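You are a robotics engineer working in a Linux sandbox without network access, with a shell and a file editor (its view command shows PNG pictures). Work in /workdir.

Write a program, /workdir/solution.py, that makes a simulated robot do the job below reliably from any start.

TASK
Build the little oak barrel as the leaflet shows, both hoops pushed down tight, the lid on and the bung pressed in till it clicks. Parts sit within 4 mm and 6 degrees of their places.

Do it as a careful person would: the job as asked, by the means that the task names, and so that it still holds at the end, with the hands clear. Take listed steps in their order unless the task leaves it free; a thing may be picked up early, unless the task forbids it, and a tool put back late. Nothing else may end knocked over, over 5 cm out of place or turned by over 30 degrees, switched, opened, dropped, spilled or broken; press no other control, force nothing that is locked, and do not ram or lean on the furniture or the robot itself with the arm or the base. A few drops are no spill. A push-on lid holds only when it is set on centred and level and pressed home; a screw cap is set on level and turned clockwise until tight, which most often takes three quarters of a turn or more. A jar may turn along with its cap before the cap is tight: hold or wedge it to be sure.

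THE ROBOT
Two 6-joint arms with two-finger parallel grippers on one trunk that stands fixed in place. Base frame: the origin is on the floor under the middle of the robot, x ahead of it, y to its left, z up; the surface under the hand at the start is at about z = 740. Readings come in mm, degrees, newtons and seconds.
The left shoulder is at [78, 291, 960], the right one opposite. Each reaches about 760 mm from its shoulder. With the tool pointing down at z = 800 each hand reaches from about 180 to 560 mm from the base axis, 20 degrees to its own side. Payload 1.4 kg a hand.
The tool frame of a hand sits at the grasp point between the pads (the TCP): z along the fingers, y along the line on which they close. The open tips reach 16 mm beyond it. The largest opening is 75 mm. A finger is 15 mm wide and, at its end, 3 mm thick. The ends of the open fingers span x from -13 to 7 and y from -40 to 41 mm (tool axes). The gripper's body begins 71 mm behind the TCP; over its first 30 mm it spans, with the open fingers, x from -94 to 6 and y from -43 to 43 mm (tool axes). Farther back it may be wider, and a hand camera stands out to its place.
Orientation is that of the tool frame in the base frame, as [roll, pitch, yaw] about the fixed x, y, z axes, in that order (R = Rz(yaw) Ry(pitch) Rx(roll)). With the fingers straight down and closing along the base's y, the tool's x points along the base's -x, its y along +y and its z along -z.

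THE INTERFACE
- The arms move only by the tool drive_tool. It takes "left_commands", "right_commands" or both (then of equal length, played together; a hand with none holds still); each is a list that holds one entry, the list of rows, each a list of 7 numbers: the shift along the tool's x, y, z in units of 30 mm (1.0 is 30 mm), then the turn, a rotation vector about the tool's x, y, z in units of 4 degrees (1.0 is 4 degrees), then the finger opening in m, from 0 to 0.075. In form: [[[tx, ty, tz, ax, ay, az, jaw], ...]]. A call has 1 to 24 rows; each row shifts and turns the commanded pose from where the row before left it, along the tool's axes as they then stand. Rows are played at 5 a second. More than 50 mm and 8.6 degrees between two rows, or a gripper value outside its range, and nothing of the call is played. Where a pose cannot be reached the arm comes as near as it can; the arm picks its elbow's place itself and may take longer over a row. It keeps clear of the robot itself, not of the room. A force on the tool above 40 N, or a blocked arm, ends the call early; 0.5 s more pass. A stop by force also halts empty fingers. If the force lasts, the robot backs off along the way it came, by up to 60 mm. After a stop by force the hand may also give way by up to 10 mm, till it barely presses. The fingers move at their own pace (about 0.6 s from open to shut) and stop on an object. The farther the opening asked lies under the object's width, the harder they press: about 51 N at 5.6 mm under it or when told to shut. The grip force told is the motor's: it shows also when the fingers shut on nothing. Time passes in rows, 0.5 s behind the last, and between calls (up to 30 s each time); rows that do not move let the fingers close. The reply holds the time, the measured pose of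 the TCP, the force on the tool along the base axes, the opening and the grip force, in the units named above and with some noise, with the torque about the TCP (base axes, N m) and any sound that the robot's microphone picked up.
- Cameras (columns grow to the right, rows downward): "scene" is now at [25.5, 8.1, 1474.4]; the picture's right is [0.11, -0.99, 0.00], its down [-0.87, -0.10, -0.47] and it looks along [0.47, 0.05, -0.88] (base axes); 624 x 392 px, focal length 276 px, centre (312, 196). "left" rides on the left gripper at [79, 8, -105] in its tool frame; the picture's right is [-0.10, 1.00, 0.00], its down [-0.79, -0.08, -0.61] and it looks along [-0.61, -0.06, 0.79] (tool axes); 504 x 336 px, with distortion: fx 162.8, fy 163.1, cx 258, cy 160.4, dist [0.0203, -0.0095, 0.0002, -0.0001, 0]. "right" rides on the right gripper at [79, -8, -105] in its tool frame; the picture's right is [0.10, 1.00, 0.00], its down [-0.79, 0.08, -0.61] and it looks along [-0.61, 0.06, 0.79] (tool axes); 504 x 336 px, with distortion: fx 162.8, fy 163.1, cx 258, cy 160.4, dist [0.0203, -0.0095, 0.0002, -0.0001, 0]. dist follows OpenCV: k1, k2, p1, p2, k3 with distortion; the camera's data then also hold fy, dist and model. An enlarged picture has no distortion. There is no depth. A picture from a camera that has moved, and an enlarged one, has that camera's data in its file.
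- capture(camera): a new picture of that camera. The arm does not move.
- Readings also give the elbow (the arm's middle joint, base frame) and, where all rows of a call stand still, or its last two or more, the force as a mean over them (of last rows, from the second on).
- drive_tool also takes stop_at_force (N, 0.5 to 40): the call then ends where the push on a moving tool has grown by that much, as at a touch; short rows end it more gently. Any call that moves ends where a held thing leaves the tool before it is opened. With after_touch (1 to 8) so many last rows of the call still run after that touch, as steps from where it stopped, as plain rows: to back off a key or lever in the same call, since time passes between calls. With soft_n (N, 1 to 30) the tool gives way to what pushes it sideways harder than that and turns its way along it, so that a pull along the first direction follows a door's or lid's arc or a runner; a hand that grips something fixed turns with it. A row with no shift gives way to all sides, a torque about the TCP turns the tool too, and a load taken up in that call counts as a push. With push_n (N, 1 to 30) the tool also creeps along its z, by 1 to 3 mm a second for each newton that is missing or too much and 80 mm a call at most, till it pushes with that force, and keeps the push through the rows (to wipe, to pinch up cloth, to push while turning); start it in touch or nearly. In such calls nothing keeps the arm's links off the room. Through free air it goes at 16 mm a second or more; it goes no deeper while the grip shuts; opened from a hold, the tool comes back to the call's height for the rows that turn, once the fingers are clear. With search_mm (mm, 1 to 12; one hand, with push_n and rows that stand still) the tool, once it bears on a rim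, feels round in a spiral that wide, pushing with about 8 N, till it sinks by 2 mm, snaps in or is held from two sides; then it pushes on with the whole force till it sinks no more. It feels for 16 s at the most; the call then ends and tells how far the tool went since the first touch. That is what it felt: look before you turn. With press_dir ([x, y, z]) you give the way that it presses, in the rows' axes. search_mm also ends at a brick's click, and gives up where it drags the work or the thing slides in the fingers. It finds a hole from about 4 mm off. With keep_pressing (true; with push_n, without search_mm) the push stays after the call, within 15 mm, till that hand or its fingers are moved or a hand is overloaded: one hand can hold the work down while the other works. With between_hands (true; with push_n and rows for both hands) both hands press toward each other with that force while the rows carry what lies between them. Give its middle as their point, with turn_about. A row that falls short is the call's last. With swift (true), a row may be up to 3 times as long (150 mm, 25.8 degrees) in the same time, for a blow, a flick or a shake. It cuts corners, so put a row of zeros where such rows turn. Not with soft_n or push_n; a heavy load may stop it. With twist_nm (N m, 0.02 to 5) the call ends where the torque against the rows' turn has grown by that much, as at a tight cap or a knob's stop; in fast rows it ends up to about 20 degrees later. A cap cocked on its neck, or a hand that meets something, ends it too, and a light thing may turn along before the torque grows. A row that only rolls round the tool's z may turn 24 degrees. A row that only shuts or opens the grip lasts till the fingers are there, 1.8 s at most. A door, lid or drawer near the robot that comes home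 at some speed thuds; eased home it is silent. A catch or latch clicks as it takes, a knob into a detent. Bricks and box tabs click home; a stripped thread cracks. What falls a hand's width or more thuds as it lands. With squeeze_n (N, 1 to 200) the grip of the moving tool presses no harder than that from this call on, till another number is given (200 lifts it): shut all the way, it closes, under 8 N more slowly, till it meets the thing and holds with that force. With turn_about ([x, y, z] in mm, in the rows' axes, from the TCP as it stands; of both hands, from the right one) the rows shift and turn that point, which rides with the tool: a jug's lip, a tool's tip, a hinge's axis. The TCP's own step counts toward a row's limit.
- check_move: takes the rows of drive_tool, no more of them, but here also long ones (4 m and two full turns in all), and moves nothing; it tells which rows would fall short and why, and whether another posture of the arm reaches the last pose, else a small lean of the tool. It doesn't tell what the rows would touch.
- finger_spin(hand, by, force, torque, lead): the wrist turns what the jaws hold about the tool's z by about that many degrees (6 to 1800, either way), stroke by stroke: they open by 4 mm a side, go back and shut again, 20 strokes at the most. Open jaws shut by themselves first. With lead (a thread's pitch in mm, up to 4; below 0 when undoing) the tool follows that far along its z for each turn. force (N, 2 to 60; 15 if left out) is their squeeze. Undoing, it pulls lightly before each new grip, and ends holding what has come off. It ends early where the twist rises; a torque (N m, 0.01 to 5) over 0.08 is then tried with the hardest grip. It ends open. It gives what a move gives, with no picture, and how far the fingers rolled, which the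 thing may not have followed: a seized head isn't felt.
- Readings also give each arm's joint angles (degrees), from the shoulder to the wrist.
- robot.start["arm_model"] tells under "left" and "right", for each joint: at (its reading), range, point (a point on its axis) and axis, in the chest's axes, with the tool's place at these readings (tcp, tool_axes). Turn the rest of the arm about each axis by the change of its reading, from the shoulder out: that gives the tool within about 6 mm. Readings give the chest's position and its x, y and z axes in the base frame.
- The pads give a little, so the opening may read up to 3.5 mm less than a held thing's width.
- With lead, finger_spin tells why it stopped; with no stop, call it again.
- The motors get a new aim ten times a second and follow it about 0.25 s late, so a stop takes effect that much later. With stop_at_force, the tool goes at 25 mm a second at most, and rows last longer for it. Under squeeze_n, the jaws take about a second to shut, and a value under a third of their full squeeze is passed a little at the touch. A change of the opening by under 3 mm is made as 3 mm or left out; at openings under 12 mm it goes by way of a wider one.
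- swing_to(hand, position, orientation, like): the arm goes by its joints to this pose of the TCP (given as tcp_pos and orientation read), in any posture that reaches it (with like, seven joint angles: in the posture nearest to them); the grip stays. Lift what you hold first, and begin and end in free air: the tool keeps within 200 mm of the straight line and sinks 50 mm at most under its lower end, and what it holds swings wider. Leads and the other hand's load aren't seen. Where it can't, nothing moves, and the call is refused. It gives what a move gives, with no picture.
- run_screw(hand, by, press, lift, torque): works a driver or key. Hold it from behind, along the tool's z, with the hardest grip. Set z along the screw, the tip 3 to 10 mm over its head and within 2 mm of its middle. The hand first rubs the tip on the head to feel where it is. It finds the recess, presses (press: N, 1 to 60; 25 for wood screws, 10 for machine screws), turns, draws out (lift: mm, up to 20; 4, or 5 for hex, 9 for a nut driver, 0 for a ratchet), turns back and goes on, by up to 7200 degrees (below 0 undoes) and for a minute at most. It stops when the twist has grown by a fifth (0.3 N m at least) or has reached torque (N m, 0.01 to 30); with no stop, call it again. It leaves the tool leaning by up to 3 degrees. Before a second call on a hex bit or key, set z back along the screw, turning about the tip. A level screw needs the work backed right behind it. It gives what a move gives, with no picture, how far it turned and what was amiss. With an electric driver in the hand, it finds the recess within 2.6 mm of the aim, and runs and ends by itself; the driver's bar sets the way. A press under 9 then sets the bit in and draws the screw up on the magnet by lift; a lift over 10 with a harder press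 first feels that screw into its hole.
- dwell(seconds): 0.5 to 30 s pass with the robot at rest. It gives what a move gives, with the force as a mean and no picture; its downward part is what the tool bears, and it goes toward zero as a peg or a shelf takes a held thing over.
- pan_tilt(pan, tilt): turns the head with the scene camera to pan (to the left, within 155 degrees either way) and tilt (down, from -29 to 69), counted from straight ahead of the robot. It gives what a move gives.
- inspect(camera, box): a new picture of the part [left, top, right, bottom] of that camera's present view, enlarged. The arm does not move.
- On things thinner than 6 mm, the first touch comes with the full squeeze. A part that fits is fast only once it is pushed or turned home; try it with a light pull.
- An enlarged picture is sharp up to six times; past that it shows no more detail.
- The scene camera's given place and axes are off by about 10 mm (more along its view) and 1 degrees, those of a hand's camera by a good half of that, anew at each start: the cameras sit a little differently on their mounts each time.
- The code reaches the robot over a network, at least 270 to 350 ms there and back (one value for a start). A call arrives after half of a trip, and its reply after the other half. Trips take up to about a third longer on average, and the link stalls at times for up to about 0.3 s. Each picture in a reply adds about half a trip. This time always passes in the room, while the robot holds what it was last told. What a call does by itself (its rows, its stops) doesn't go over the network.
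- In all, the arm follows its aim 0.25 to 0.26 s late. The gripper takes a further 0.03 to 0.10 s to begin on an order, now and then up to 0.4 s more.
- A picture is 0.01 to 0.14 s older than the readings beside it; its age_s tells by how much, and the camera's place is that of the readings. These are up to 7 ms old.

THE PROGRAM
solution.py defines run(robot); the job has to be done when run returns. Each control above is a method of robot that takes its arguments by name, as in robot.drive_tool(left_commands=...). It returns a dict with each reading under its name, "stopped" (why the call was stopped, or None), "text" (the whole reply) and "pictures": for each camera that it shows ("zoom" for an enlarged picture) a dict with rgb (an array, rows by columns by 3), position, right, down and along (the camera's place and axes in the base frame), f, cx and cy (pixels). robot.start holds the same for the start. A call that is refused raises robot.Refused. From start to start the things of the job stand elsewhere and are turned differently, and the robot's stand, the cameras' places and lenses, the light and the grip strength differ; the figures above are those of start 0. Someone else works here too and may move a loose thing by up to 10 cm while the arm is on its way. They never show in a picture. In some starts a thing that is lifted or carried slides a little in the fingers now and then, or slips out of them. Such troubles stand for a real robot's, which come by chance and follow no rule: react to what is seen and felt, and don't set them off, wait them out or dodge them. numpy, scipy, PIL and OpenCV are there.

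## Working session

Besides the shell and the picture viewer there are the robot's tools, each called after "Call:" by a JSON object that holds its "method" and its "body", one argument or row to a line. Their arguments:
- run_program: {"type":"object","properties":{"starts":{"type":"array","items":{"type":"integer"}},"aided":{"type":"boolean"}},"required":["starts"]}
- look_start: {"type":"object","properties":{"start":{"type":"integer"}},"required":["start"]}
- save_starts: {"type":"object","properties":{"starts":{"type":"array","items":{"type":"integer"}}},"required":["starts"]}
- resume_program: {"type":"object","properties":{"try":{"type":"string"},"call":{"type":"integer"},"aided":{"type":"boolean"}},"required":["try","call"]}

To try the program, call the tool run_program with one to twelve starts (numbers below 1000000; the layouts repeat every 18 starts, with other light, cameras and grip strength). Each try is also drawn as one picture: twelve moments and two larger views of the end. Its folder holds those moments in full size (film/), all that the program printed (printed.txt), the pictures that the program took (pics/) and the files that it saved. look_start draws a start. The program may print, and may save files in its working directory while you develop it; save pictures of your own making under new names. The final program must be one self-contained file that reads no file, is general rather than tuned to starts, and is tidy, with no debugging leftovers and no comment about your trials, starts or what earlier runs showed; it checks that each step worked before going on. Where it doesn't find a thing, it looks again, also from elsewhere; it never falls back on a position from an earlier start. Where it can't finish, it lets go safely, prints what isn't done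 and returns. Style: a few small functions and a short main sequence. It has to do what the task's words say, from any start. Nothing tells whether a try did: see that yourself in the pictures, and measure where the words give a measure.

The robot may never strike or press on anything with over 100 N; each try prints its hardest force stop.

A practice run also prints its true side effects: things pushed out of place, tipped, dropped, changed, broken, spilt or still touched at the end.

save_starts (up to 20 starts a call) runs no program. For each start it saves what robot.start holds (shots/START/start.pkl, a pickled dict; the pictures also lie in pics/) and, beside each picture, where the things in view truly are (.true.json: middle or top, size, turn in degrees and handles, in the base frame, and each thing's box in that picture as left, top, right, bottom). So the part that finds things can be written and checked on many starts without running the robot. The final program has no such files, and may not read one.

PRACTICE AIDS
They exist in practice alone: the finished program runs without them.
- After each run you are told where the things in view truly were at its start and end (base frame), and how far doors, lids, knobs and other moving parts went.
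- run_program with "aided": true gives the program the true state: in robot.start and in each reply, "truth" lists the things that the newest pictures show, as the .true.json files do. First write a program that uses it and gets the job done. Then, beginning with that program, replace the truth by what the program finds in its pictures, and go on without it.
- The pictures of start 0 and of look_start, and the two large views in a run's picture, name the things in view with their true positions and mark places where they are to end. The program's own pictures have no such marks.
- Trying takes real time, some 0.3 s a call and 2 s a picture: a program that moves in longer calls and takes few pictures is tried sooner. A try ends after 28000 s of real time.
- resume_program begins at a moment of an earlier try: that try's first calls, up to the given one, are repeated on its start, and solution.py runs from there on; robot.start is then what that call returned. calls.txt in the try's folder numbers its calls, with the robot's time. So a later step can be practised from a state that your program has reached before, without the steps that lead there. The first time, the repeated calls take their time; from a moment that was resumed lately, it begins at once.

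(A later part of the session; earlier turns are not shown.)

```bash
cd /workdir/dev; cat job.py
```

```text
RIM = {'large hoop': (59.4, 17), 'small hoop': (54, 16.2)}


def holding(world, name, T):
    """The hand's pose that brings the part it holds to T."""
    return T @ inv(world.local[name])


def missing(world):
    return [n for n in PARTS if n not in world.parent]


def tilt(T):
    return np.degrees(np.arccos(min(T[2, 2], 1)))


def in_place(world, name):
    """Whether a part sits in the barrel as it should."""
    base, z = PLACES.get(name, ('foot', 0))
    if world.parent.get(name) != base:
        return False
    T = inv(seat(slot(world, name)) if name in STAVES else shift(z=z)) @ world.local[name]
    return np.linalg.norm(T[:3, 3]) < (4.5 if name in STAVES else 3.5) and tilt(T) < 4.5


def rest_hands(rig):
    rig.swing(**{h: route(rig.world, h, rest(h), rig.jaw[h]) for h in SIDE})


def survey(rig):
    """Checks the parts with the head camera, and looks for those that are missing, if need be also with the hands' cameras."""
    w = rig.world
    rig.swing(**{h: route(w, h, rest(h) if w.on(h) else down(150, 560 * s, 990, 70 * s, 10), rig.jaw[h]) for h, s in SIDE.items()})
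    rig.note(rig.robot.pan_tilt(pan=0, tilt=62))
    rig.picture('scene')
    views = [rig.picture('scene', [(x, y + d, 750) for x in (160, 720) for d in (-200, 200)], 0) for y in (-430, 430, 0)]
    if w.on('foot'):
        follow_barrel(w, views[-1])
    loose = w.on(None) + w.on('foot') * ('large hoop' not in w.on('foot'))
    for view in views:
        near = [n for n in loose if nearest_view(w, views, 'scene', w.pose(n)[:3, 3]) is view]
        for name, share in w.see(view, 'scene', near).items():
            if share is not None and share < (.2 if w.parent[name] else .5) and not w.on(name):
                w.parent.pop(name)
    for name in missing(w):
        find(w, views, 'scene', name)
    rest_hands(rig)
    for hand, spot in ((h, s) for s in ((440, 190, 950, -50), (300, 260, 1000, 20)) for h in SIDE):
        if missing(w) and not w.on(hand):
            rig.go(hand, mirrored(down(*spot), SIDE[hand]))
            view = rig.picture(hand + ' camera')
            rig.study(view, hand + ' camera')
            for name in missing(w):
                find(w, [view], hand + ' camera', name)
            rig.go(hand, rest(hand))


def calibrate(rig):
    """Lets each hand's camera see its fingers and the parts from a few sides."""
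    for jaw, spot in ((75, (330, 330, 920, 0, 0)), (14, (380, 170, 880, -30, 15)), (75, (300, 400, 870, 35, -10))):
        rig.jaw = {h: jaw for h in SIDE}
        rig.swing(**{h: mirrored(down(*spot), s) for h, s in SIDE.items()})
        for h in SIDE:
            rig.look(h + ' camera')
    rest_hands(rig)


def regard(rig, name, *others):
    """Looks at a part in the hand, which may have slid between the fingers. Returns the shares found of all outlines."""
    w, camera = rig.world, rig.world.parent[name] + ' camera'
    L = inv(w.local[name])
    view = rig.picture(camera, np.concatenate([w.points(n) for n in (name, *others)]))
    for spread in ([2, .1, 2, .3, 2, .3], [8, .3, 8, 1.5, 8, 1.5]):
        w.loosen(name, spread, L[:3, :3], L[:3, 3])
        if (w.fit(view, camera, [name])[2][name] or 0) > .72:
            break
    shares = rig.study(view, camera)
    if shares[name] is not None and shares[name] < .4:
        raise Trouble(f'the {kind_of(name)} has slipped')
    return shares


def regard_over_barrel(rig, name):
    shares = regard(rig, name, 'foot')
    if max(shares[n] or 0 for n in ['foot', *rig.world.on('foot')]) < .4:
        raise Trouble('the foot is not where it was')


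def close_on(rig, hand, name, gap):
    if abs(rig.grip(hand, 0) - gap) > min(3, .7 * gap):
        raise Trouble(f'no proper grip on the {kind_of(name)}')
    rig.world.attach(name, hand)
    rig.world.lifted.add(name)


def take(rig, name, hand, grip):
    """Grips a part that lies on the table, and lifts it."""
    w, kind, camera = rig.world, kind_of(name), hand + ' camera'
    if hand is None:
        raise Trouble(f'the {kind} is out of reach')
    rig.jaw[hand] = opening(kind, grip)
    rig.go(hand, shift(z=70) @ w.pose(name) @ grip)
    rig.check(camera, name)
    rig.slide(hand, shift(z=26) @ w.pose(name) @ grip)
    rig.check(camera, name)
    rig.lower(hand, shift(z=1) @ w.pose(name) @ grip, 15, mm=5)
    close_on(rig, hand, name, width(kind, grip))
    w.loosen(name, [1.5, 1.5, 1.5, 3, 3, 3], pivot=grip[:3, 3])
    rig.slide(hand, shift(z=70) @ w.pose(hand))
    regard(rig, name)


def put_down(rig, name, goal):
    w, hand, kind = rig.world, rig.world.parent[name], kind_of(name)
    rig.go(hand, holding(w, name, shift(z=50) @ goal))
    regard(rig, name)
    rig.slide(hand, holding(w, name, shift(z=10) @ goal))
    rig.lower(hand, holding(w, name, goal), 10)
    rig.grip(hand, opening(kind, inv(w.local[name])))
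    w.put(name, goal, table_spread(kind, 4))
    rig.slide(hand, shift(z=70) @ w.pose(hand))
    rig.check(hand + ' camera', name)
    rig.go(hand, rest(hand))


def put_aside(rig, name):
    w = rig.world
    if w.parent[name] is None:
        y = w.pose(name)[1, 3]
        middle = np.median([w.pose(n)[1, 3] for n in STAVES if n in w.parent]) if name in STAVES and abs(y) < 70 else 0
        _, hand, grip, _ = choose_grip(w, name, ['left' if y > middle else 'right'])
        rig.slots[name] = free_spot(w, name, hand, grip) if hand else None
        take(rig, name, hand, grip)
    put_down(rig, name, rig.slots[name])


def in_the_way(world):
    """The parts that would be in the barrel's way, or out of reach behind it."""
    held = [n for n in PARTS[1:] if world.parent.get(n) in SIDE]
    return held or [n for n in world.on(None) if n != 'foot' and min(
        distance(part_balls(world, [n]), BARREL), choose_grip(world, n, SIDE, extra=BARREL)[0]) < 12]


def set_foot(rig):
    """Sets the foot where both hands reach all round it, with a corner toward the robot."""
    w, goal = rig.world, SITE @ turn('z', 22.5)
    for name in in_the_way(w):
        put_aside(rig, name)
    if w.parent['foot'] is None:
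        w.turn_over('foot', turn('z', -45 * np.floor(heading(w.pose('foot')[:3, 0]) / 45)))
        take(rig, 'foot', *choose_grip(w, 'foot', SIDE, [goal])[1:3])
    put_down(rig, 'foot', goal)


def hand_over(rig, name, way):
    w, giver = rig.world, rig.world.parent[name]
    taker, side = OTHER[giver], SIDE[giver]
    if w.local[name][0, 2] > 0:
        w.turn_over(name, turn('x', 180))
    grip = lambda back: w.pose(name) @ mirrored(face_grip(way, back), side)
    rig.jaw[taker] = 38
    rig.go(giver, holding(w, name, mirrored(meeting(mirrored(inv(w.local[name]), side), way), side)))
    regard(rig, name)
    rig.go(taker, grip(75))
    rig.look(taker + ' camera', name)
    rig.slide(taker, grip(38))
    rig.check(taker + ' camera', name)
    rig.slide(taker, grip(0), mm=8)
    close_on(rig, taker, name, 14.3)
    w.loosen(name, [1, 1, 1, 1, 1.5, 1.5], pivot=(-3, 0, 60))
    rig.grip(giver, min(w.gap[giver] + 23, 75))
    rig.slide(giver, w.pose(giver) @ shift(z=-50), mm=20)
    rig.look(giver + ' camera', name)
    rig.look(taker + ' camera', name)
    rig.go(giver, rest(giver))


def insert(rig, name, azimuth):
    w, hand = rig.world, rig.world.parent[name]
    camera = hand + ' camera'
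    at = lambda out, up, a=azimuth: holding(w, name, w.pose('foot') @ seat(a, out, up))
    rig.go(hand, at(40, 45), [at(70, 60, azimuth + d) for d in (-30, 30, -60, 60)])
    regard_over_barrel(rig, name)
    rig.slide(hand, at(14, 30), mm=10)
    rig.look(camera, 'foot', name)
    rig.slide(hand, at(3.5, 28), mm=5)
    rig.look(camera, 'foot', name)
    rig.slide(hand, at(3.3, 25), at(3, 14), at(1.5, 6), mm=3, stop_at_force=10)
    rig.lower(hand, at(.5, -.5), 8, mm=2)
    rig.grip(hand, 28)
    w.attach(name, 'foot')
    w.loosen('foot', [.5, .5, 0, 0, 0, .3])
    for n in w.on('foot'):
        w.loosen(n, [.5, .5, .3, .7, 1, .7], pivot=HEEL)
    rig.slide(hand, shift(*45 * (w.pose(name) @ turn('y', -13))[:3, 2]) @ w.pose(hand), mm=10)
    if rig.look(camera, name, 'foot') < .4 or not in_place(w, name):
        raise Trouble('the stave does not stand in the groove')
    rig.go(hand, rest(hand))


def stand_stave(rig):
    """Picks a stave up, passes it to the other hand, which takes it by its end, and stands it in the groove."""
    w = rig.world
    held = [n for n in STAVES if w.parent.get(n) in SIDE]
    if not held:
        loose = {h: [n for n in w.on(None) if n in STAVES and w.pose(n)[1, 3] * s > 0] for h, s in SIDE.items()}
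        giver = max(SIDE, key=lambda h: len(loose[h]))
        if not loose[giver]:
            raise Trouble('a stave is missing')
        name = min(loose[giver], key=lambda n: abs(w.pose(n)[1, 3]) + 30 * max(0, 12 - choose_grip(w, n, [giver])[0]))
        rig.slots[name] = next_slot(w, giver, len(loose[giver]))
        take(rig, name, *choose_grip(w, name, [giver])[1:3])
    else:
        name = held[0]
    giver, azimuth = w.parent[name], rig.slots[name]
    if abs(w.local[name][2, 2]) < .7:
        over = w.pose('foot') @ seat(azimuth, 40, 45)
        hand_over(rig, name, max((1, -1), key=lambda way: margin(OTHER[giver], over @ mirrored(face_grip(way), SIDE[giver]))))
    insert(rig, name, azimuth)


def bring(rig, name, z, step):
    """Holds a part a little over its place, z above its base and turned by a multiple of step. Returns the hand, and its pose by height."""
    w, base = rig.world, PLACES[name][0]
    place = lambda yaw, up=0: w.pose(base) @ shift(z=z + up) @ turn('z', yaw)
    if name not in w.parent:
        raise Trouble(f'the {name} is missing')
    if w.parent[name] is None:
        take(rig, name, *choose_grip(w, name, SIDE, [place(yaw) for yaw in range(0, 360, 45)])[1:3])
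    hand = w.parent[name]
    if name == 'bung':
        w.turn_over(name, turn('z', heading(inv(w.local[name])[:3, 1]) - 90))
    yaw = max(range(0, 360, step), key=lambda a: room(hand, holding(w, name, place(a)), 30, NOTHING))
    at = lambda up: holding(w, name, place(yaw, up))
    rig.go(hand, at(42))
    regard_over_barrel(rig, name)
    rig.look('scene', name, base)
    rig.slide(hand, at(17), mm=8)
    rig.look(hand + ' camera', name, base)
    return hand, at


def leave(rig, hand, name, spread):
    """Lifts the hand off a part in the barrel, and measures how that sits."""
    w = rig.world
    w.loosen(name, spread)
    rig.slide(hand, shift(z=45) @ w.pose(hand))
    rig.look(hand + ' camera', name)
    rig.go(hand, rest(hand))
    rig.look('scene', name, 'foot')


def place_hoop(rig, name):
    w = rig.world
    hand, at = bring(rig, name, TOP - (5 if name == 'large hoop' else 2.5), 15)
    rig.slide(hand, at(9), mm=3)
    rig.lower(hand, at(1), 8)
    rig.grip(hand, 12)
    w.put(name, w.pose('foot') @ shift(z=PLACES[name][1] + 1), [0] * 6, 'foot')
    for n in STAVES:
        w.put(n, w.pose('foot') @ seat(slot(w, n), lean=0), [.3, .3, .2, .2, .2, .2], 'foot')
    leave(rig, hand, name, [1, 1, 5, 3, 3, 0])


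def press_rim(rig, name, yaw):
    """Presses a hoop toward its level seat with a fingertip of each hand, on opposite sides. Returns whether both bore on it."""
    w, (r, h) = rig.world, RIM[name]
    rig.jaw = {hand: 30 for hand in SIDE}

    def tip(hand, out, up, seated=False):
        T = w.pose('foot') @ shift(z=PLACES[name][1]) if seated else w.pose(name)
        rim = apply(T @ turn('z', yaw - heading(T[:3, 0])), (0, SIDE[hand] * r, h))
        return shift(*rim) @ turn('z', yaw) @ mirrored(shift(0, out, up) @ turn('x', -8) @ turn('y', 180) @ shift(-1, 17.5, -16), SIDE[hand])

    def both(*steps, mm, **options):
        return rig.play({hand: rig.path(hand, [tip(hand, *s) for s in steps], True, mm) for hand in SIDE}, **options)

    def look():
        for hand in SIDE:
            rig.look(hand + ' camera', name)

    rig.swing(**{hand: route(w, hand, tip(hand, 12, 36), 30) for hand in SIDE})
    both((1.5, 9), mm=10)
    look()
    both((0, 6), mm=2)
    both((-.3, 2), (-.6, -1), (-2.5, -10, True), mm=1.5, stop_at_force=26, settle=3)
    bore = all((w.pose(hand) - tip(hand, 0, -7, True))[2, 3] > 0 > (w.pose(hand) - tip(hand, 0, 1))[2, 3] for hand in SIDE)
    both((2, 6), (12, 36), mm=12)
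    w.loosen('foot', [2, 2, 0, 0, 0, 1.5])
    w.loosen(name, [.3, .3, 2, 2, 2, 0])
    look()
    return bore


def press_hoop(rig, name):
    w, good = rig.world, 0
    for k in range(5):
        level = tilt(w.local[name]) < 2.5
        if good >= 2 and level:
            break
        good += press_rim(rig, name, 35 * (-1) ** k if level else np.clip(heading(w.pose(name)[:3, 2]) % 180 - 90, -40, 40))
    rest_hands(rig)
    rig.look('scene', name, 'foot')
    if not good or not in_place(w, name):
        raise Trouble(f'the {name} is not tight')


def place_lid(rig, name):
    hand, at = bring(rig, name, PLACES[name][1], 45)
    rig.slide(hand, at(11), mm=3)
    rig.lower(hand, at(0), 10, mm=2)
    rig.grip(hand, 24)
    rig.world.attach(name, 'foot')
    leave(rig, hand, name, [1, 1, 1.5, 1, 1, 1])


def push(rig, hand, goal):
    """Pushes down past a goal with some 30 N. Returns whether a snap was heard."""
    return 'snap' in str(rig.slide(hand, shift(z=-15) @ goal, mm=1.5, stop_at_force=28, settle=3).get('heard'))


def press_top(rig, name, height, jaw):
    """Presses on the top of a part with both fingertips of one hand. Returns whether a snap was heard."""
    w = rig.world
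    top = lambda grip, up: w.pose(name) @ shift(z=height + up) @ grip
    options = [(h, pinch(way, pitch)) for pitch in (0, 12, 24) for h in SIDE for way in (1, -1)]
    hand, grip = max(options, key=lambda o: min(15, *(room(o[0], top(o[1], up), jaw, NOTHING) for up in (0, 45))))
    rig.jaw[hand] = jaw
    rig.go(hand, top(grip, 35))
    rig.look(hand + ' camera', 'lid')
    rig.slide(hand, top(grip, 8), mm=10)
    snap = push(rig, hand, top(grip, 0))
    w.loosen('lid', [.7, .7, .5, .3, .3, .5])
    leave(rig, hand, name, [.5, .5, 2, 1.5, 1.5, 0])
    return snap


def press_lid(rig, name):
    press_top(rig, name, 29.6, 62)
    if not in_place(rig.world, name):
        raise Trouble('the lid is not home')


def place_bung(rig, name):
    w = rig.world
    hand, at = bring(rig, name, PLACES[name][1], 180)
    rig.slide(hand, at(13), mm=2)
    rig.look(hand + ' camera', name, 'lid')
    rig.lower(hand, at(5.5), 10, mm=1.5)
    if push(rig, hand, at(0)):
        rig.pressed.add(name)
    rig.grip(hand, 42)
    w.put(name, w.pose('lid') @ shift(z=PLACES[name][1]), [0] * 6, 'lid')
    w.loosen('lid', [1, 1, .5, .3, .3, .5])
    leave(rig, hand, name, [.3, .3, 2, 1, 1, 0])


def press_bung(rig, name):
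    if not press_top(rig, name, 30, 8):
        raise Trouble('the bung has not clicked')


FITTING = {'large hoop': (place_hoop, press_hoop), 'small hoop': (place_hoop, press_hoop), 'lid': (place_lid, press_lid), 'bung': (place_bung, press_bung)}


def undone(rig):
    """What is still to do, in the leaflet's order."""
    w = rig.world
    on_site = w.parent.get('foot', 0) is None and (w.on('foot') or np.linalg.norm(to_vec(inv(SITE) @ w.pose('foot'))[:3]) < 20 and 'foot' in w.lifted)
    return ['foot'] * (not on_site) + ['staves'] * bool(free_slots(w)) + [n for n in FITTING if n not in rig.pressed]


def do_step(rig, step):
    w = rig.world
    if step == 'foot':
        if step not in w.parent:
            raise Trouble('the foot is missing')
        set_foot(rig)
    elif step == 'staves':
        stand_stave(rig)
    elif w.parent.get(step) != PLACES[step][0]:
        FITTING[step][0](rig, step)
    else:
        FITTING[step][1](rig, step)
        rig.pressed.add(step)


def recover(rig):
    """Draws the hands back, and takes stock."""
    w = rig.world
    for hand in SIDE:
        if rig.lost(hand):
            w.parent.pop(w.on(hand)[0])
        if not w.on(hand) and rig.jaw[hand] < 1:
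            rig.grip(hand, min(w.gap[hand] + 16, 75))
    for hand in sorted(SIDE, key=lambda h: len(w.on(h))):
        back = shift(z=45) @ w.pose(hand) if w.on(hand) else w.pose(hand) @ shift(z=-50)
        if margin(hand, back) > 0:
            rig.slide(hand, back)
    survey(rig)


def let_go(rig):
    """Lowers what the hands still hold to the table, and leaves it there."""
    for hand in SIDE:
        for name in rig.world.on(hand):
            rig.go(hand, rest(hand))
            rig.slide(hand, shift(z=TABLE - rig.world.points(name)[:, 2].min()) @ rest(hand), mm=5, stop_at_force=8)
            rig.grip(hand, 75)
            rig.world.parent.pop(name)
            rig.slide(hand, rest(hand))


def build(rig):
    """Works through the steps, taking stock after each one that goes wrong."""
    failures, shaken = 0, False
    while undone(rig) and failures < 6:
        try:
            if shaken:
                recover(rig)
            do_step(rig, undone(rig)[0])
            failures, shaken = max(failures - 1, 0), False
        except (Trouble, rig.robot.Refused) as trouble:
            print(f'Trying again: {trouble}')
            failures, shaken = failures + 1, True
```

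```bash
cd /workdir/dev; cat core.py vis.py parts.py world.py
```

```text
import numpy as np
import cv2
from scipy.spatial.distance import cdist
from scipy.spatial.transform import Rotation as Rot

SIDE = {'left': 1, 'right': -1}
Q_LOW = np.array([-148, -88, 2, -88, 2, -118.])
Q_HIGH = np.array([173, 118, 175, 88, 178, 118.])
TABLE = 740.


def unit(v):
    v = np.asarray(v, float)
    return v / np.linalg.norm(v, axis=-1, keepdims=True)


def pose(R=np.eye(3), p=(0, 0, 0)):
    T = np.eye(4)
    T[:3, :3], T[:3, 3] = R, p
    return T


def shift(x=0., y=0., z=0.):
    return pose(p=(x, y, z))


def turn(axis, degrees):
    c, s = np.cos(np.radians(degrees)), np.sin(np.radians(degrees))
    i, j = {'x': (1, 2), 'y': (2, 0), 'z': (0, 1)}[axis]
    T = np.eye(4)
    T[i, i], T[i, j], T[j, i], T[j, j] = c, -s, s, c
    return T


def inv(T):
    return pose(T[:3, :3].T, -T[:3, :3].T @ T[:3, 3])


def apply(T, points):
    return np.asarray(points, float) @ T[:3, :3].T + T[:3, 3]


def to_vec(T):
    """Shift in mm and rotation vector in degrees."""
    return np.r_[T[:3, 3], np.degrees(Rot.from_matrix(T[:3, :3]).as_rotvec())]


def from_vec(v):
    return pose(cv2.Rodrigues(np.radians(np.asarray(v[3:6], float)))[0], v[:3])


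def links(hand, q):
    s = SIDE[hand]
    shoulder = shift(60, 300 * s, 960) @ turn('z', -s * q[0]) @ shift(20)
    elbow = shoulder @ turn('y', q[1]) @ shift(z=264)
    wrist = elbow @ turn('y', q[2]) @ shift(-60, 0, 245)
    palm = wrist @ turn('y', q[3]) @ shift(z=74) @ turn('x', s * (90 - q[4])) @ turn('z', -s * q[5])
    return shoulder, elbow, wrist, palm, palm @ shift(44, 0, 166.3)


def fk(hand, q):
    return links(hand, q)[-1]


def ik(hand, T):
    s = SIDE[hand]
    w = apply(T, (-44, 0, -166.3)) - (60, 300 * s, 960)
    yaw = np.degrees(np.arctan2(w[1], w[0]))
    z = turn('z', -yaw)[:3, :3] @ T[:3, 2]
    pitch = np.arctan2(z[0], z[2]) % (2 * np.pi)
    r, h = np.hypot(w[0], w[1]) - 20 - 74 * np.sin(pitch), w[2] - 74 * np.cos(pitch)
    fore, d = np.hypot(60, 245), np.hypot(r, h)
    c = (d * d - 264 ** 2 - fore ** 2) / (2 * 264 * fore)
    if abs(c) > 1:
        return None
    bend = np.arccos(c)
    q2 = np.degrees(np.arctan2(r, h) - np.arctan2(fore * np.sin(bend), 264 + fore * np.cos(bend)))
    q3 = np.degrees(bend + np.arctan2(60, 245))
    q = np.array([-s * yaw, q2, q3, np.degrees(pitch) - q2 - q3, 90 + s * np.degrees(np.arcsin(z[1])), 0])
    x = fk(hand, q)[:3, :3].T @ T[:3, 0]
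    q[5] = -s * np.degrees(np.arctan2(x[1], x[0]))
    return q


def margin(hand, T):
    q = ik(hand, T)
    if q is None:
        return -99.
    return min((q - Q_LOW).min(), (Q_HIGH - q).min(), q[2] - 25)


def cam_in_tool(hand):
    s = SIDE[hand]
    along = unit([-.609, -.0597 * s, .791])
    right = unit(np.cross(np.cross(along, [-.0976 * s, .995, 0]), along))
    return pose(np.c_[right, np.cross(along, right), along], (79, 8 * s, -105.5))


def down(x, y, z, yaw=0., pitch=0.):
    """Fingers down with the camera behind them, heading yaw, and swung forward by pitch."""
    return shift(x, y, z) @ turn('z', yaw) @ turn('y', 180 - pitch)


def between(A, B, t):
    v = to_vec(inv(A) @ B)
    return A @ from_vec(v * t)

WOOD, IRON, DARK, HIDDEN = 1, 2, 3, 4


class Mesh:
    """A surface lofted through rings of points, of one material."""

    def __init__(self, rings, material):
        V = np.asarray(rings, float)
        B, D = np.roll(V, -1, 1), np.roll(V, -1, 0)
        self.V, self.material = V, material
        self.quads = np.stack([V, B, np.roll(B, -1, 0), D], 2)
        self.middle = self.quads.mean(2)
        self.normal = np.cross(self.quads[:, :, 2] - V, D - B)
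        self.normal *= np.sign((self.normal * (self.middle - V.mean((0, 1)))).sum())

    def outline(self, eye):
        """Ends of the edges that lie between a face turned to the eye and one turned away."""
        front = (self.normal * (eye - self.middle)).sum(2) > 0
        a, b = front != np.roll(front, 1, 0), front != np.roll(front, 1, 1)
        return front, np.r_[self.quads[a][:, [0, 1]], self.quads[b][:, [0, 3]]]


def lathe(profile, material, n=48, sides=None):
    a = np.arange(n) * 2 * np.pi / n
    k = 1 if sides is None else 1 / np.cos((a + np.pi / sides) % (2 * np.pi / sides) - np.pi / sides)
    return Mesh([np.c_[r * k * np.cos(a), r * k * np.sin(a), np.full(n, z)] for r, z in profile], material)


def block(low, high, material):
    (x0, y0, z0), (x1, y1, z1) = low, high
    ring = np.array([(x0, y0), (x1, y0), (x1, y1), (x0, y1)], float)
    mid = np.tile(ring.mean(0), (4, 1))
    return Mesh([np.c_[r, np.full(4, z)] for r, z in ((mid, z0), (ring, z0), (ring, z1), (mid, z1))], material)


class View:
    """A picture, with its redness (wood above 0, the mat below, iron near 0)."""

    def __init__(self, pic):
        self.f, self.centre = pic['f'], np.array([pic['cx'], pic['cy']]) - .5
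        self.rgb = pic['rgb']
        rgb = cv2.GaussianBlur(pic['rgb'].astype(np.float32), (0, 0), .7)
        self.size = rgb.shape[:2]
        r, g, b = np.moveaxis(np.log(rgb + 10), 2, 0)
        tone = r - g + (g - b) / 2 * np.clip((rgb[..., 0] - 190) / 40, 0, 1)
        mat = tone[tone < -.07]
        cast = np.clip(np.median(mat) + .2, -.08, .08) if mat.size > tone.size / 30 else 0
        self.tone = (tone - cast).astype(np.float32)
        self.red = (rgb[..., 0] * np.exp(-cast) - rgb[..., 1]).astype(np.float32)
        self.light = rgb.mean(2)

    def project(self, P):
        return self.f * P[..., :2] / np.maximum(P[..., 2:], 1) + self.centre


def sample(image, uv, border=cv2.BORDER_REPLICATE, kind=cv2.INTER_LINEAR):
    uv = uv.astype(np.float32).reshape(len(uv), -1, 2)
    return cv2.remap(image, uv[..., 0], uv[..., 1], kind, borderMode=border)


def render(view, things):
    """Label picture of [(mesh, pose in the camera's frame)]: 0 or a mesh's number from 1 on."""
    polygons, depth, label = [], [], []
    for k, (mesh, T) in enumerate(things):
        front, _ = mesh.outline(inv(T)[:3, 3])
        Q = apply(T, mesh.quads[front])
        Q = Q[Q[..., 2].min(1) > 20]
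        polygons += list(np.round(view.project(Q) * 16).astype(np.int32))
        depth += list(np.linalg.norm(Q.mean(1), axis=1))
        label += [k + 1] * len(Q)
    image = np.zeros(view.size, np.uint8)
    for i in np.argsort(depth)[::-1]:
        cv2.fillConvexPoly(image, polygons[i], label[i], shift=4)
    return image


def edges(view, things, count):
    """Points on the visible outline of the first meshes: their mesh, place on it, outward normal and sign of the step in redness."""
    image = render(view, things)
    material = np.array([0] + [m.material for m, _ in things])
    found = []
    for k, (mesh, T) in enumerate(things[:count]):
        E = mesh.outline(inv(T)[:3, 3])[1]
        length = np.linalg.norm(E[:, 1] - E[:, 0], axis=1)
        n = np.round(length / 2.5).astype(int) + (length > 0.5) * (length < 1.25)
        i = np.repeat(np.arange(len(E)), n)
        if not len(i):
            continue
        t = np.concatenate([(np.arange(m) + .5) / m for m in n if m])[:, None]
        P = E[i, 0] * (1 - t) + E[i, 1] * t
        uv, ends = view.project(apply(T, P)), view.project(apply(T, E[i]))
        normal = unit((ends[:, 1] - ends[:, 0])[:, ::-1] * [1, -1] + 1e-9)
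        a, b = sample(image, uv[:, None] + normal[:, None] * [[-2.5], [2.5]], kind=cv2.INTER_NEAREST).T
        normal[b == k + 1] *= -1
        beyond = material[np.where(a == k + 1, b, a)]
        ok = ((a == k + 1) != (b == k + 1)) & np.isin(beyond, {WOOD: [0, IRON, DARK], IRON: [0, WOOD]}.get(mesh.material, []))
        ok &= (uv > 4).all(1) & (uv < np.array(view.size[::-1]) - 5).all(1)
        found.append(np.c_[np.full(len(P), k), P, uv, normal, np.full(len(P), mesh.material), beyond][ok])
    return np.concatenate(found) if found else np.zeros((0, 10))


def match(view, E, reach):
    """How far along its normal each outline point lies from the picture's edge (nan where there is none)."""
    t = np.arange(-int(reach) - 3, int(reach) + 4)
    uv = E[:, None, 4:6] + E[:, None, 6:8] * t[:, None]
    across = E[:, None, 6:8][..., ::-1] * [1, -1]
    tone, red = (sum(sample(m, uv + across * s) for s in (-1.5, 0, 1.5)) / 3 for m in (view.tone, view.red))
    wood, to_wood = (E[:, 8:9] == WOOD), (E[:, 9:10] == WOOD)
    inside, outside = tone[:, :-6], tone[:, 6:]
    within, without = red[:, :-6], red[:, 6:]
    dull = (within > .55 * without) & ((inside < .2) | (within < -.5 * without)) & (outside < -.08)
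    plain = np.where(E[:, 9:10] > 0, without < .5 * within, outside < .17)
    fits = np.where(wood, (inside > .17) & plain, np.where(to_wood, (within < .4 * without) & (outside > .17), dull))
    step = (red[:, :-2] - red[:, 2:]) * np.where(to_wood, -1, 1)
    score = np.maximum(step[:, 2:-2], 0) ** .5 * fits * (step[:, 2:-2] >= np.maximum(step[:, 1:-3], step[:, 3:-1])) * (step[:, 2:-2] > 1.5)
    best = np.argmax(score * np.exp(-.7 * (t[3:-3] / reach) ** 2), 1)
    i = np.arange(len(E))
    a, b, c = (step[i, best + d] for d in (1, 2, 3))
    return np.where(score[i, best] > 0, t[best + 3] + (a - c) / (2 * np.minimum(a - 2 * b + c, -1e-6)), np.nan)


def telling(view, E):
    """Which outline points could be seen at all: iron shows only against wood or the mat."""
    tone = sample(view.tone, E[:, None, 4:6] + E[:, None, 6:8] * 4)[:, 0]
    return (E[:, 8] != IRON) | (E[:, 9] == WOOD) | (tone < -.08)

def stave_radius(z):
    return 64 - 12 * (z / 80) ** 2


def loft(rings, material):
    rings = np.array(rings, float)
    return Mesh([0 * rings[0] + rings[0].mean(0), *rings, 0 * rings[0] + rings[-1].mean(0)], material)


def stave_meshes():
    """A stave, with x outward and z along it, and its charred inside."""
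    a = np.radians(np.linspace(-22.5, 22.5, 7))
    wood, char = [], []
    for z in (-80, -69, -58.5, -44, -30.5, -15, 0, 15, 30.5, 44, 58.5, 69, 80):
        inner = np.interp(abs(z), [30.5, 58.5], [51.5, 42]) * np.array([(1, np.tan(a[-1])), (1, -np.tan(a[-1]))])
        wood.append(np.c_[np.r_[stave_radius(z) * np.c_[np.cos(a), np.sin(a)], inner] - (53, 0), np.full(9, z)])
        char.append(wood[-1][[-2, -1, -1, -2]] - np.outer([.2, .2, .1, .1], [1, 0, 0]))
    return [loft(wood, WOOD), loft(char[2:-2], DARK)]


SHAPES = {
    'stave': stave_meshes(),
    'foot': [lathe([(0, 0), (54, 0), (60, 25), (58.5, 25), (53.2, 4), (0, 4)], IRON), lathe([(0, 4.5), (41.7, 4.5), (41.7, 25.4), (0, 25.4)], WOOD, sides=8)],
    'large hoop': [lathe([(62.1, 0), (64.2, 0), (61.5, 17), (59.4, 17)], IRON)],
    'small hoop': [lathe([(58.3, 0), (60.3, 0), (56.1, 16.2), (54, 16.2)], IRON)],
    'lid': [lathe([(12, 0), (39, 0), (40, 7), (52.2, 7), (52.2, 15.4), (12, 15.4)], WOOD), lathe([(0, -1), (12, -1), (12, 0), (0, 0)], DARK),
            *(block((s * 32.2 - 5.3, -31.4, 15.4), (s * 32.2 + 5.3, 31.4, 29.6), WOOD) for s in (1, -1))],
    'bung': [lathe([(0, 0), (10, 0), (11.4, 2), (11.5, 10.8), (14.5, 10.8), (15.5, 28), (13.9, 30), (0, 30)], WOOD, 32)],
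}
POINTS = {kind: np.unique(np.concatenate([m.V[:, ::-(-m.V.shape[1] // 24)].reshape(-1, 3) for m in meshes if m.material != DARK]), axis=0) for kind, meshes in SHAPES.items()}
PLAY = [1, 1, 1, .25, .25, .25]


def finger(side):
    rows = ((16, -4.5, 6.4, .1, 2.5, 1.5), (13, -6.7, 7, 0, 3.1, 2.5), (1, -17.2, 7.2, 0, 5.2, 5), (-12, -28.7, 7.8, .8, 7.2, 12),
            (-30, -44, 9.6, 1.8, 12.7, 22), (-45, -58, 11, 2.5, 18, 28))
    return loft([np.array([(a, i, z), (b, i, z), (b, t, z), (a, u, z)]) * (1, side, 1) for z, a, b, i, t, u in rows], IRON)


FINGERS = {s: finger(s) for s in (1, -1)}
LIMBS = [(1, block((-40, -45, 0), (40, 45, 290), HIDDEN)), (2, block((-95, -40, -30), (-20, 40, 250), HIDDEN)),
         (3, block((-35, -40, -35), (75, 40, 110), HIDDEN)), (5, block((-35, -35, 0), (35, 35, 90), HIDDEN)),
         (5, block((-50, -50, 85), (48, 50, 112), HIDDEN))]

JOINT_AXES = 'zyyyxz'


def joint_steps(hand, q):
    s = SIDE[hand]
    return [turn('z', -s * q[0]), shift(20) @ turn('y', q[1]), shift(z=264) @ turn('y', q[2]),
            shift(-60, 0, 245) @ turn('y', q[3]), shift(z=74) @ turn('x', s * (90 - q[4])), turn('z', -s * q[5])]


class World:
    """Where everything truly is: one Kalman filter over the errors of the arms and cameras and the poses of the parts."""

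    def __init__(self):
        self.local, self.parent, self.slot, self.P = {}, {}, {}, np.zeros((0, 0))
        self.q, self.gap, self.head, self.mat, self.lifted = {}, {}, np.eye(4), None, set()
        self.add('scene', np.eye(4), [8, 8, 12, 1, 1, 1])
        for hand in SIDE:
            self.add(hand + ' base', np.eye(4), [8, 8, 8, 1, 1, 1])
            for i, axis in enumerate(JOINT_AXES):
                self.add(f'{hand} {i}', np.eye(4), [1, 1, 1] + [2 if a == axis else .2 for a in 'xyz'])
            self.add(hand + ' play', np.eye(4), PLAY)
            self.add(hand + ' camera', np.eye(4), [5, 5, 8, .8, .8, .8])

    def add(self, name, T, spread, axes=np.eye(3)):
        if name not in self.slot:
            self.slot[name] = slice(len(self.P), len(self.P) + 6)
            self.P = np.pad(self.P, (0, 6))
        self.local[name] = T
        self.P[self.slot[name]] = self.P[:, self.slot[name]] = 0
        self.loosen(name, spread, axes)

    def loosen(self, name, spread, axes=np.eye(3), pivot=(0, 0, 0)):
        A = np.block([[axes, np.radians(np.cross(pivot, axes.T).T)], [0 * axes, axes]]) * spread
        self.P[self.slot[name], self.slot[name]] += A @ A.T

    def put(self, name, T, spread, parent=None):
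        """Sets a part at the pose T, with that spread along and about the base's axes, riding on parent."""
        self.add(name, inv(self.pose(parent)) @ T, spread, T[:3, :3].T)
        self.parent[name] = parent

    def turn_over(self, name, D):
        """Gives a symmetric part the frame that lies turned by D from its present one."""
        A = np.kron(np.eye(2), D[:3, :3].T)
        self.P[self.slot[name]] = A @ self.P[self.slot[name]]
        self.P[:, self.slot[name]] = self.P[:, self.slot[name]] @ A.T
        self.local[name] = self.local[name] @ D

    def attach(self, name, parent):
        """Lets a part ride on another thing from now on, keeping what is known of where it is."""
        (T, old), (N, new) = self.chain(name), self.chain(parent)
        rows = np.zeros((6, len(self.P)))
        for sign, frames in ((1, old), (-1, new)):
            for frame, F in frames:
                D = inv(T) @ F
                R, lever = D[:3, :3], np.radians(np.cross(D[:3, 3], D[:3, :3].T).T)
                rows[:, self.slot[frame]] += sign * np.block([[R, lever], [0 * R, R]])
        self.P[self.slot[name]] = rows @ self.P
        self.P[:, self.slot[name]] = self.P @ rows.T
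        self.local[name], self.parent[name] = inv(N) @ T, parent

    def moved(self, hand, q, gap):
        keep = np.exp(-(np.abs(q - self.q.get(hand, q)).max() / 40) ** .7)
        name = hand + ' play'
        self.local[name] = from_vec(keep * to_vec(self.local[name]))
        self.P[self.slot[name]] *= keep
        self.P[:, self.slot[name]] *= keep
        self.loosen(name, np.sqrt(1 - keep ** 2) * np.array(PLAY))
        self.q[hand], self.gap[hand] = q, gap

    def chain(self, name, q=None):
        """The pose of a hand, camera or part, and the uncertain frames that it hangs on."""
        if name is None:
            return np.eye(4), []
        if name in SIDE:
            steps = list(zip([f'{name} {i}' for i in range(6)], joint_steps(name, self.q[name] if q is None else q)))
            steps.insert(4, (name + ' play', np.eye(4)))
            T, frames = np.eye(4), []
            for frame, step in [(name + ' base', shift(60, 300 * SIDE[name], 960))] + steps:
                T = T @ step @ self.local[frame]
                frames.append((frame, T))
            return T @ shift(44, 0, 166.3), frames
        if name == 'scene':
            T, frames = self.head, []
        elif name.endswith(' camera'):
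            T, frames = self.chain(name[:-7])
            T = T @ cam_in_tool(name[:-7])
        else:
            T, frames = self.chain(self.parent[name])
        T = T @ self.local[name]
        return T, frames + [(name, T)]

    def pose(self, name):
        return self.chain(name)[0]

    def points(self, name):
        return apply(self.pose(name), POINTS[kind_of(name)])

    def on(self, parent):
        return [n for n, p in self.parent.items() if p == parent]

    def reading_for(self, hand, T):
        """The pose that the hand must read to be truly at T."""
        R = T
        for _ in range(3):
            q = ik(hand, R)
            if q is None:
                break
            R = R @ inv(self.chain(hand, q)[0]) @ T
        return R

    def things(self, sought):
        """All meshes with their poses and the frames they hang on, those sought first."""
        out = []
        for name in list(sought) + [n for n in [*self.parent, *SIDE] if n not in sought]:
            T, frames = self.chain(name)
            if name in SIDE:
                out += [(name, mesh, T @ shift(y=s * self.gap[name] / 2), frames) for s, mesh in FINGERS.items()]
            else:
                out += [(name, mesh, T, frames) for mesh in SHAPES[kind_of(name)]]
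        for hand in SIDE:
            frames = dict(self.chain(hand)[1])
            out += [(None, mesh, frames[f'{hand} {i}'], []) for i, mesh in LIMBS]
        return out

    def measure(self, view, camera, sought):
        """The visible outline points of the things sought, their owners, and how they shift with each unknown."""
        C, own = self.chain(camera)
        things = self.things(sought)
        E = edges(view, [(m, inv(C) @ T) for _, m, T, _ in things], sum(t[0] in sought for t in things))
        J = np.zeros((len(E), len(self.P)))
        for k, (_, _, T, frames) in enumerate(things):
            on = E[:, 0] == k
            if not on.any():
                continue
            P = apply(T, E[on, 1:4])
            c, n = apply(inv(C), P), E[on, 6:8]
            g = np.c_[n, -(n * c[:, :2]).sum(1) / c[:, 2]] * view.f / c[:, 2:] @ C[:3, :3].T
            for sign, group in ((1, frames), (-1, own)):
                for name, F in group:
                    a = g @ F[:3, :3]
                    J[on, self.slot[name]] += sign * np.c_[a, np.radians(np.cross(apply(inv(F), P), a))]
        return E, np.array([things[int(k)][0] for k in E[:, 0]]), J

    def fit(self, view, camera, sought, reach=None):
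        """Lays the outlines on the picture. Returns the new frames and covariance, and the share of each outline found."""
        before, x, P = dict(self.local), np.zeros(len(self.P)), self.P
        for last in range(14):
            E, owner, J = self.measure(view, camera, sought)
            if len(E) < 10:
                break
            if reach is None:
                reach = np.clip(2.5 * np.percentile(np.sqrt((J @ self.P * J).sum(1)), 80), 6, 70)
            d = match(view, E, reach)
            ok = np.isfinite(d)
            used = np.abs(J).max(0) > 1e-9
            A, d, step = J[ok][:, used], d[ok], np.zeros(len(x))
            for scale in np.geomspace(reach, max(reach / 6, .5), 6):
                w = (1 + ((d - A @ step[used]) / scale) ** 2) ** -2 / max(reach / 2, 1.5) ** 2
                H = A.T @ (A * w[:, None])
                gain = self.P[:, used] @ np.linalg.inv(np.eye(len(H)) + H @ self.P[np.ix_(used, used)])
                step = gain @ (A.T @ (w * (d + A @ x[used]))) - x
            x, P = x + step, self.P - gain @ H @ self.P[used]
            self.local = {n: T @ from_vec(x[self.slot[n]]) for n, T in before.items()}
            if reach <= 3:
                break
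            reach = max(reach * .65, 3)
        E, owner, _ = self.measure(view, camera, sought)
        good, counts = (np.abs(match(view, E, 3)) < 1.2, telling(view, E)) if len(E) else np.zeros((2, 0), bool)
        share = {n: good[counts & (owner == n)].mean() if (counts & (owner == n)).sum() >= 12 else None for n in sought}
        after, self.local = self.local, before
        return after, (P + P.T) / 2, share

    def see(self, view, camera, sought, least=.5):
        """Updates the filter from a picture, leaving out the things that aren't where they were thought. Returns the shares found."""
        sought, shares = list(sought), {}
        while sought:
            local, P, share = self.fit(view, camera, sought)
            shares.update(share)
            poor = [n for n in sought if share[n] is not None and share[n] < least]
            if not poor:
                self.local, self.P = local, P
                break
            sought = [n for n in sought if n not in poor]
        return shares
```

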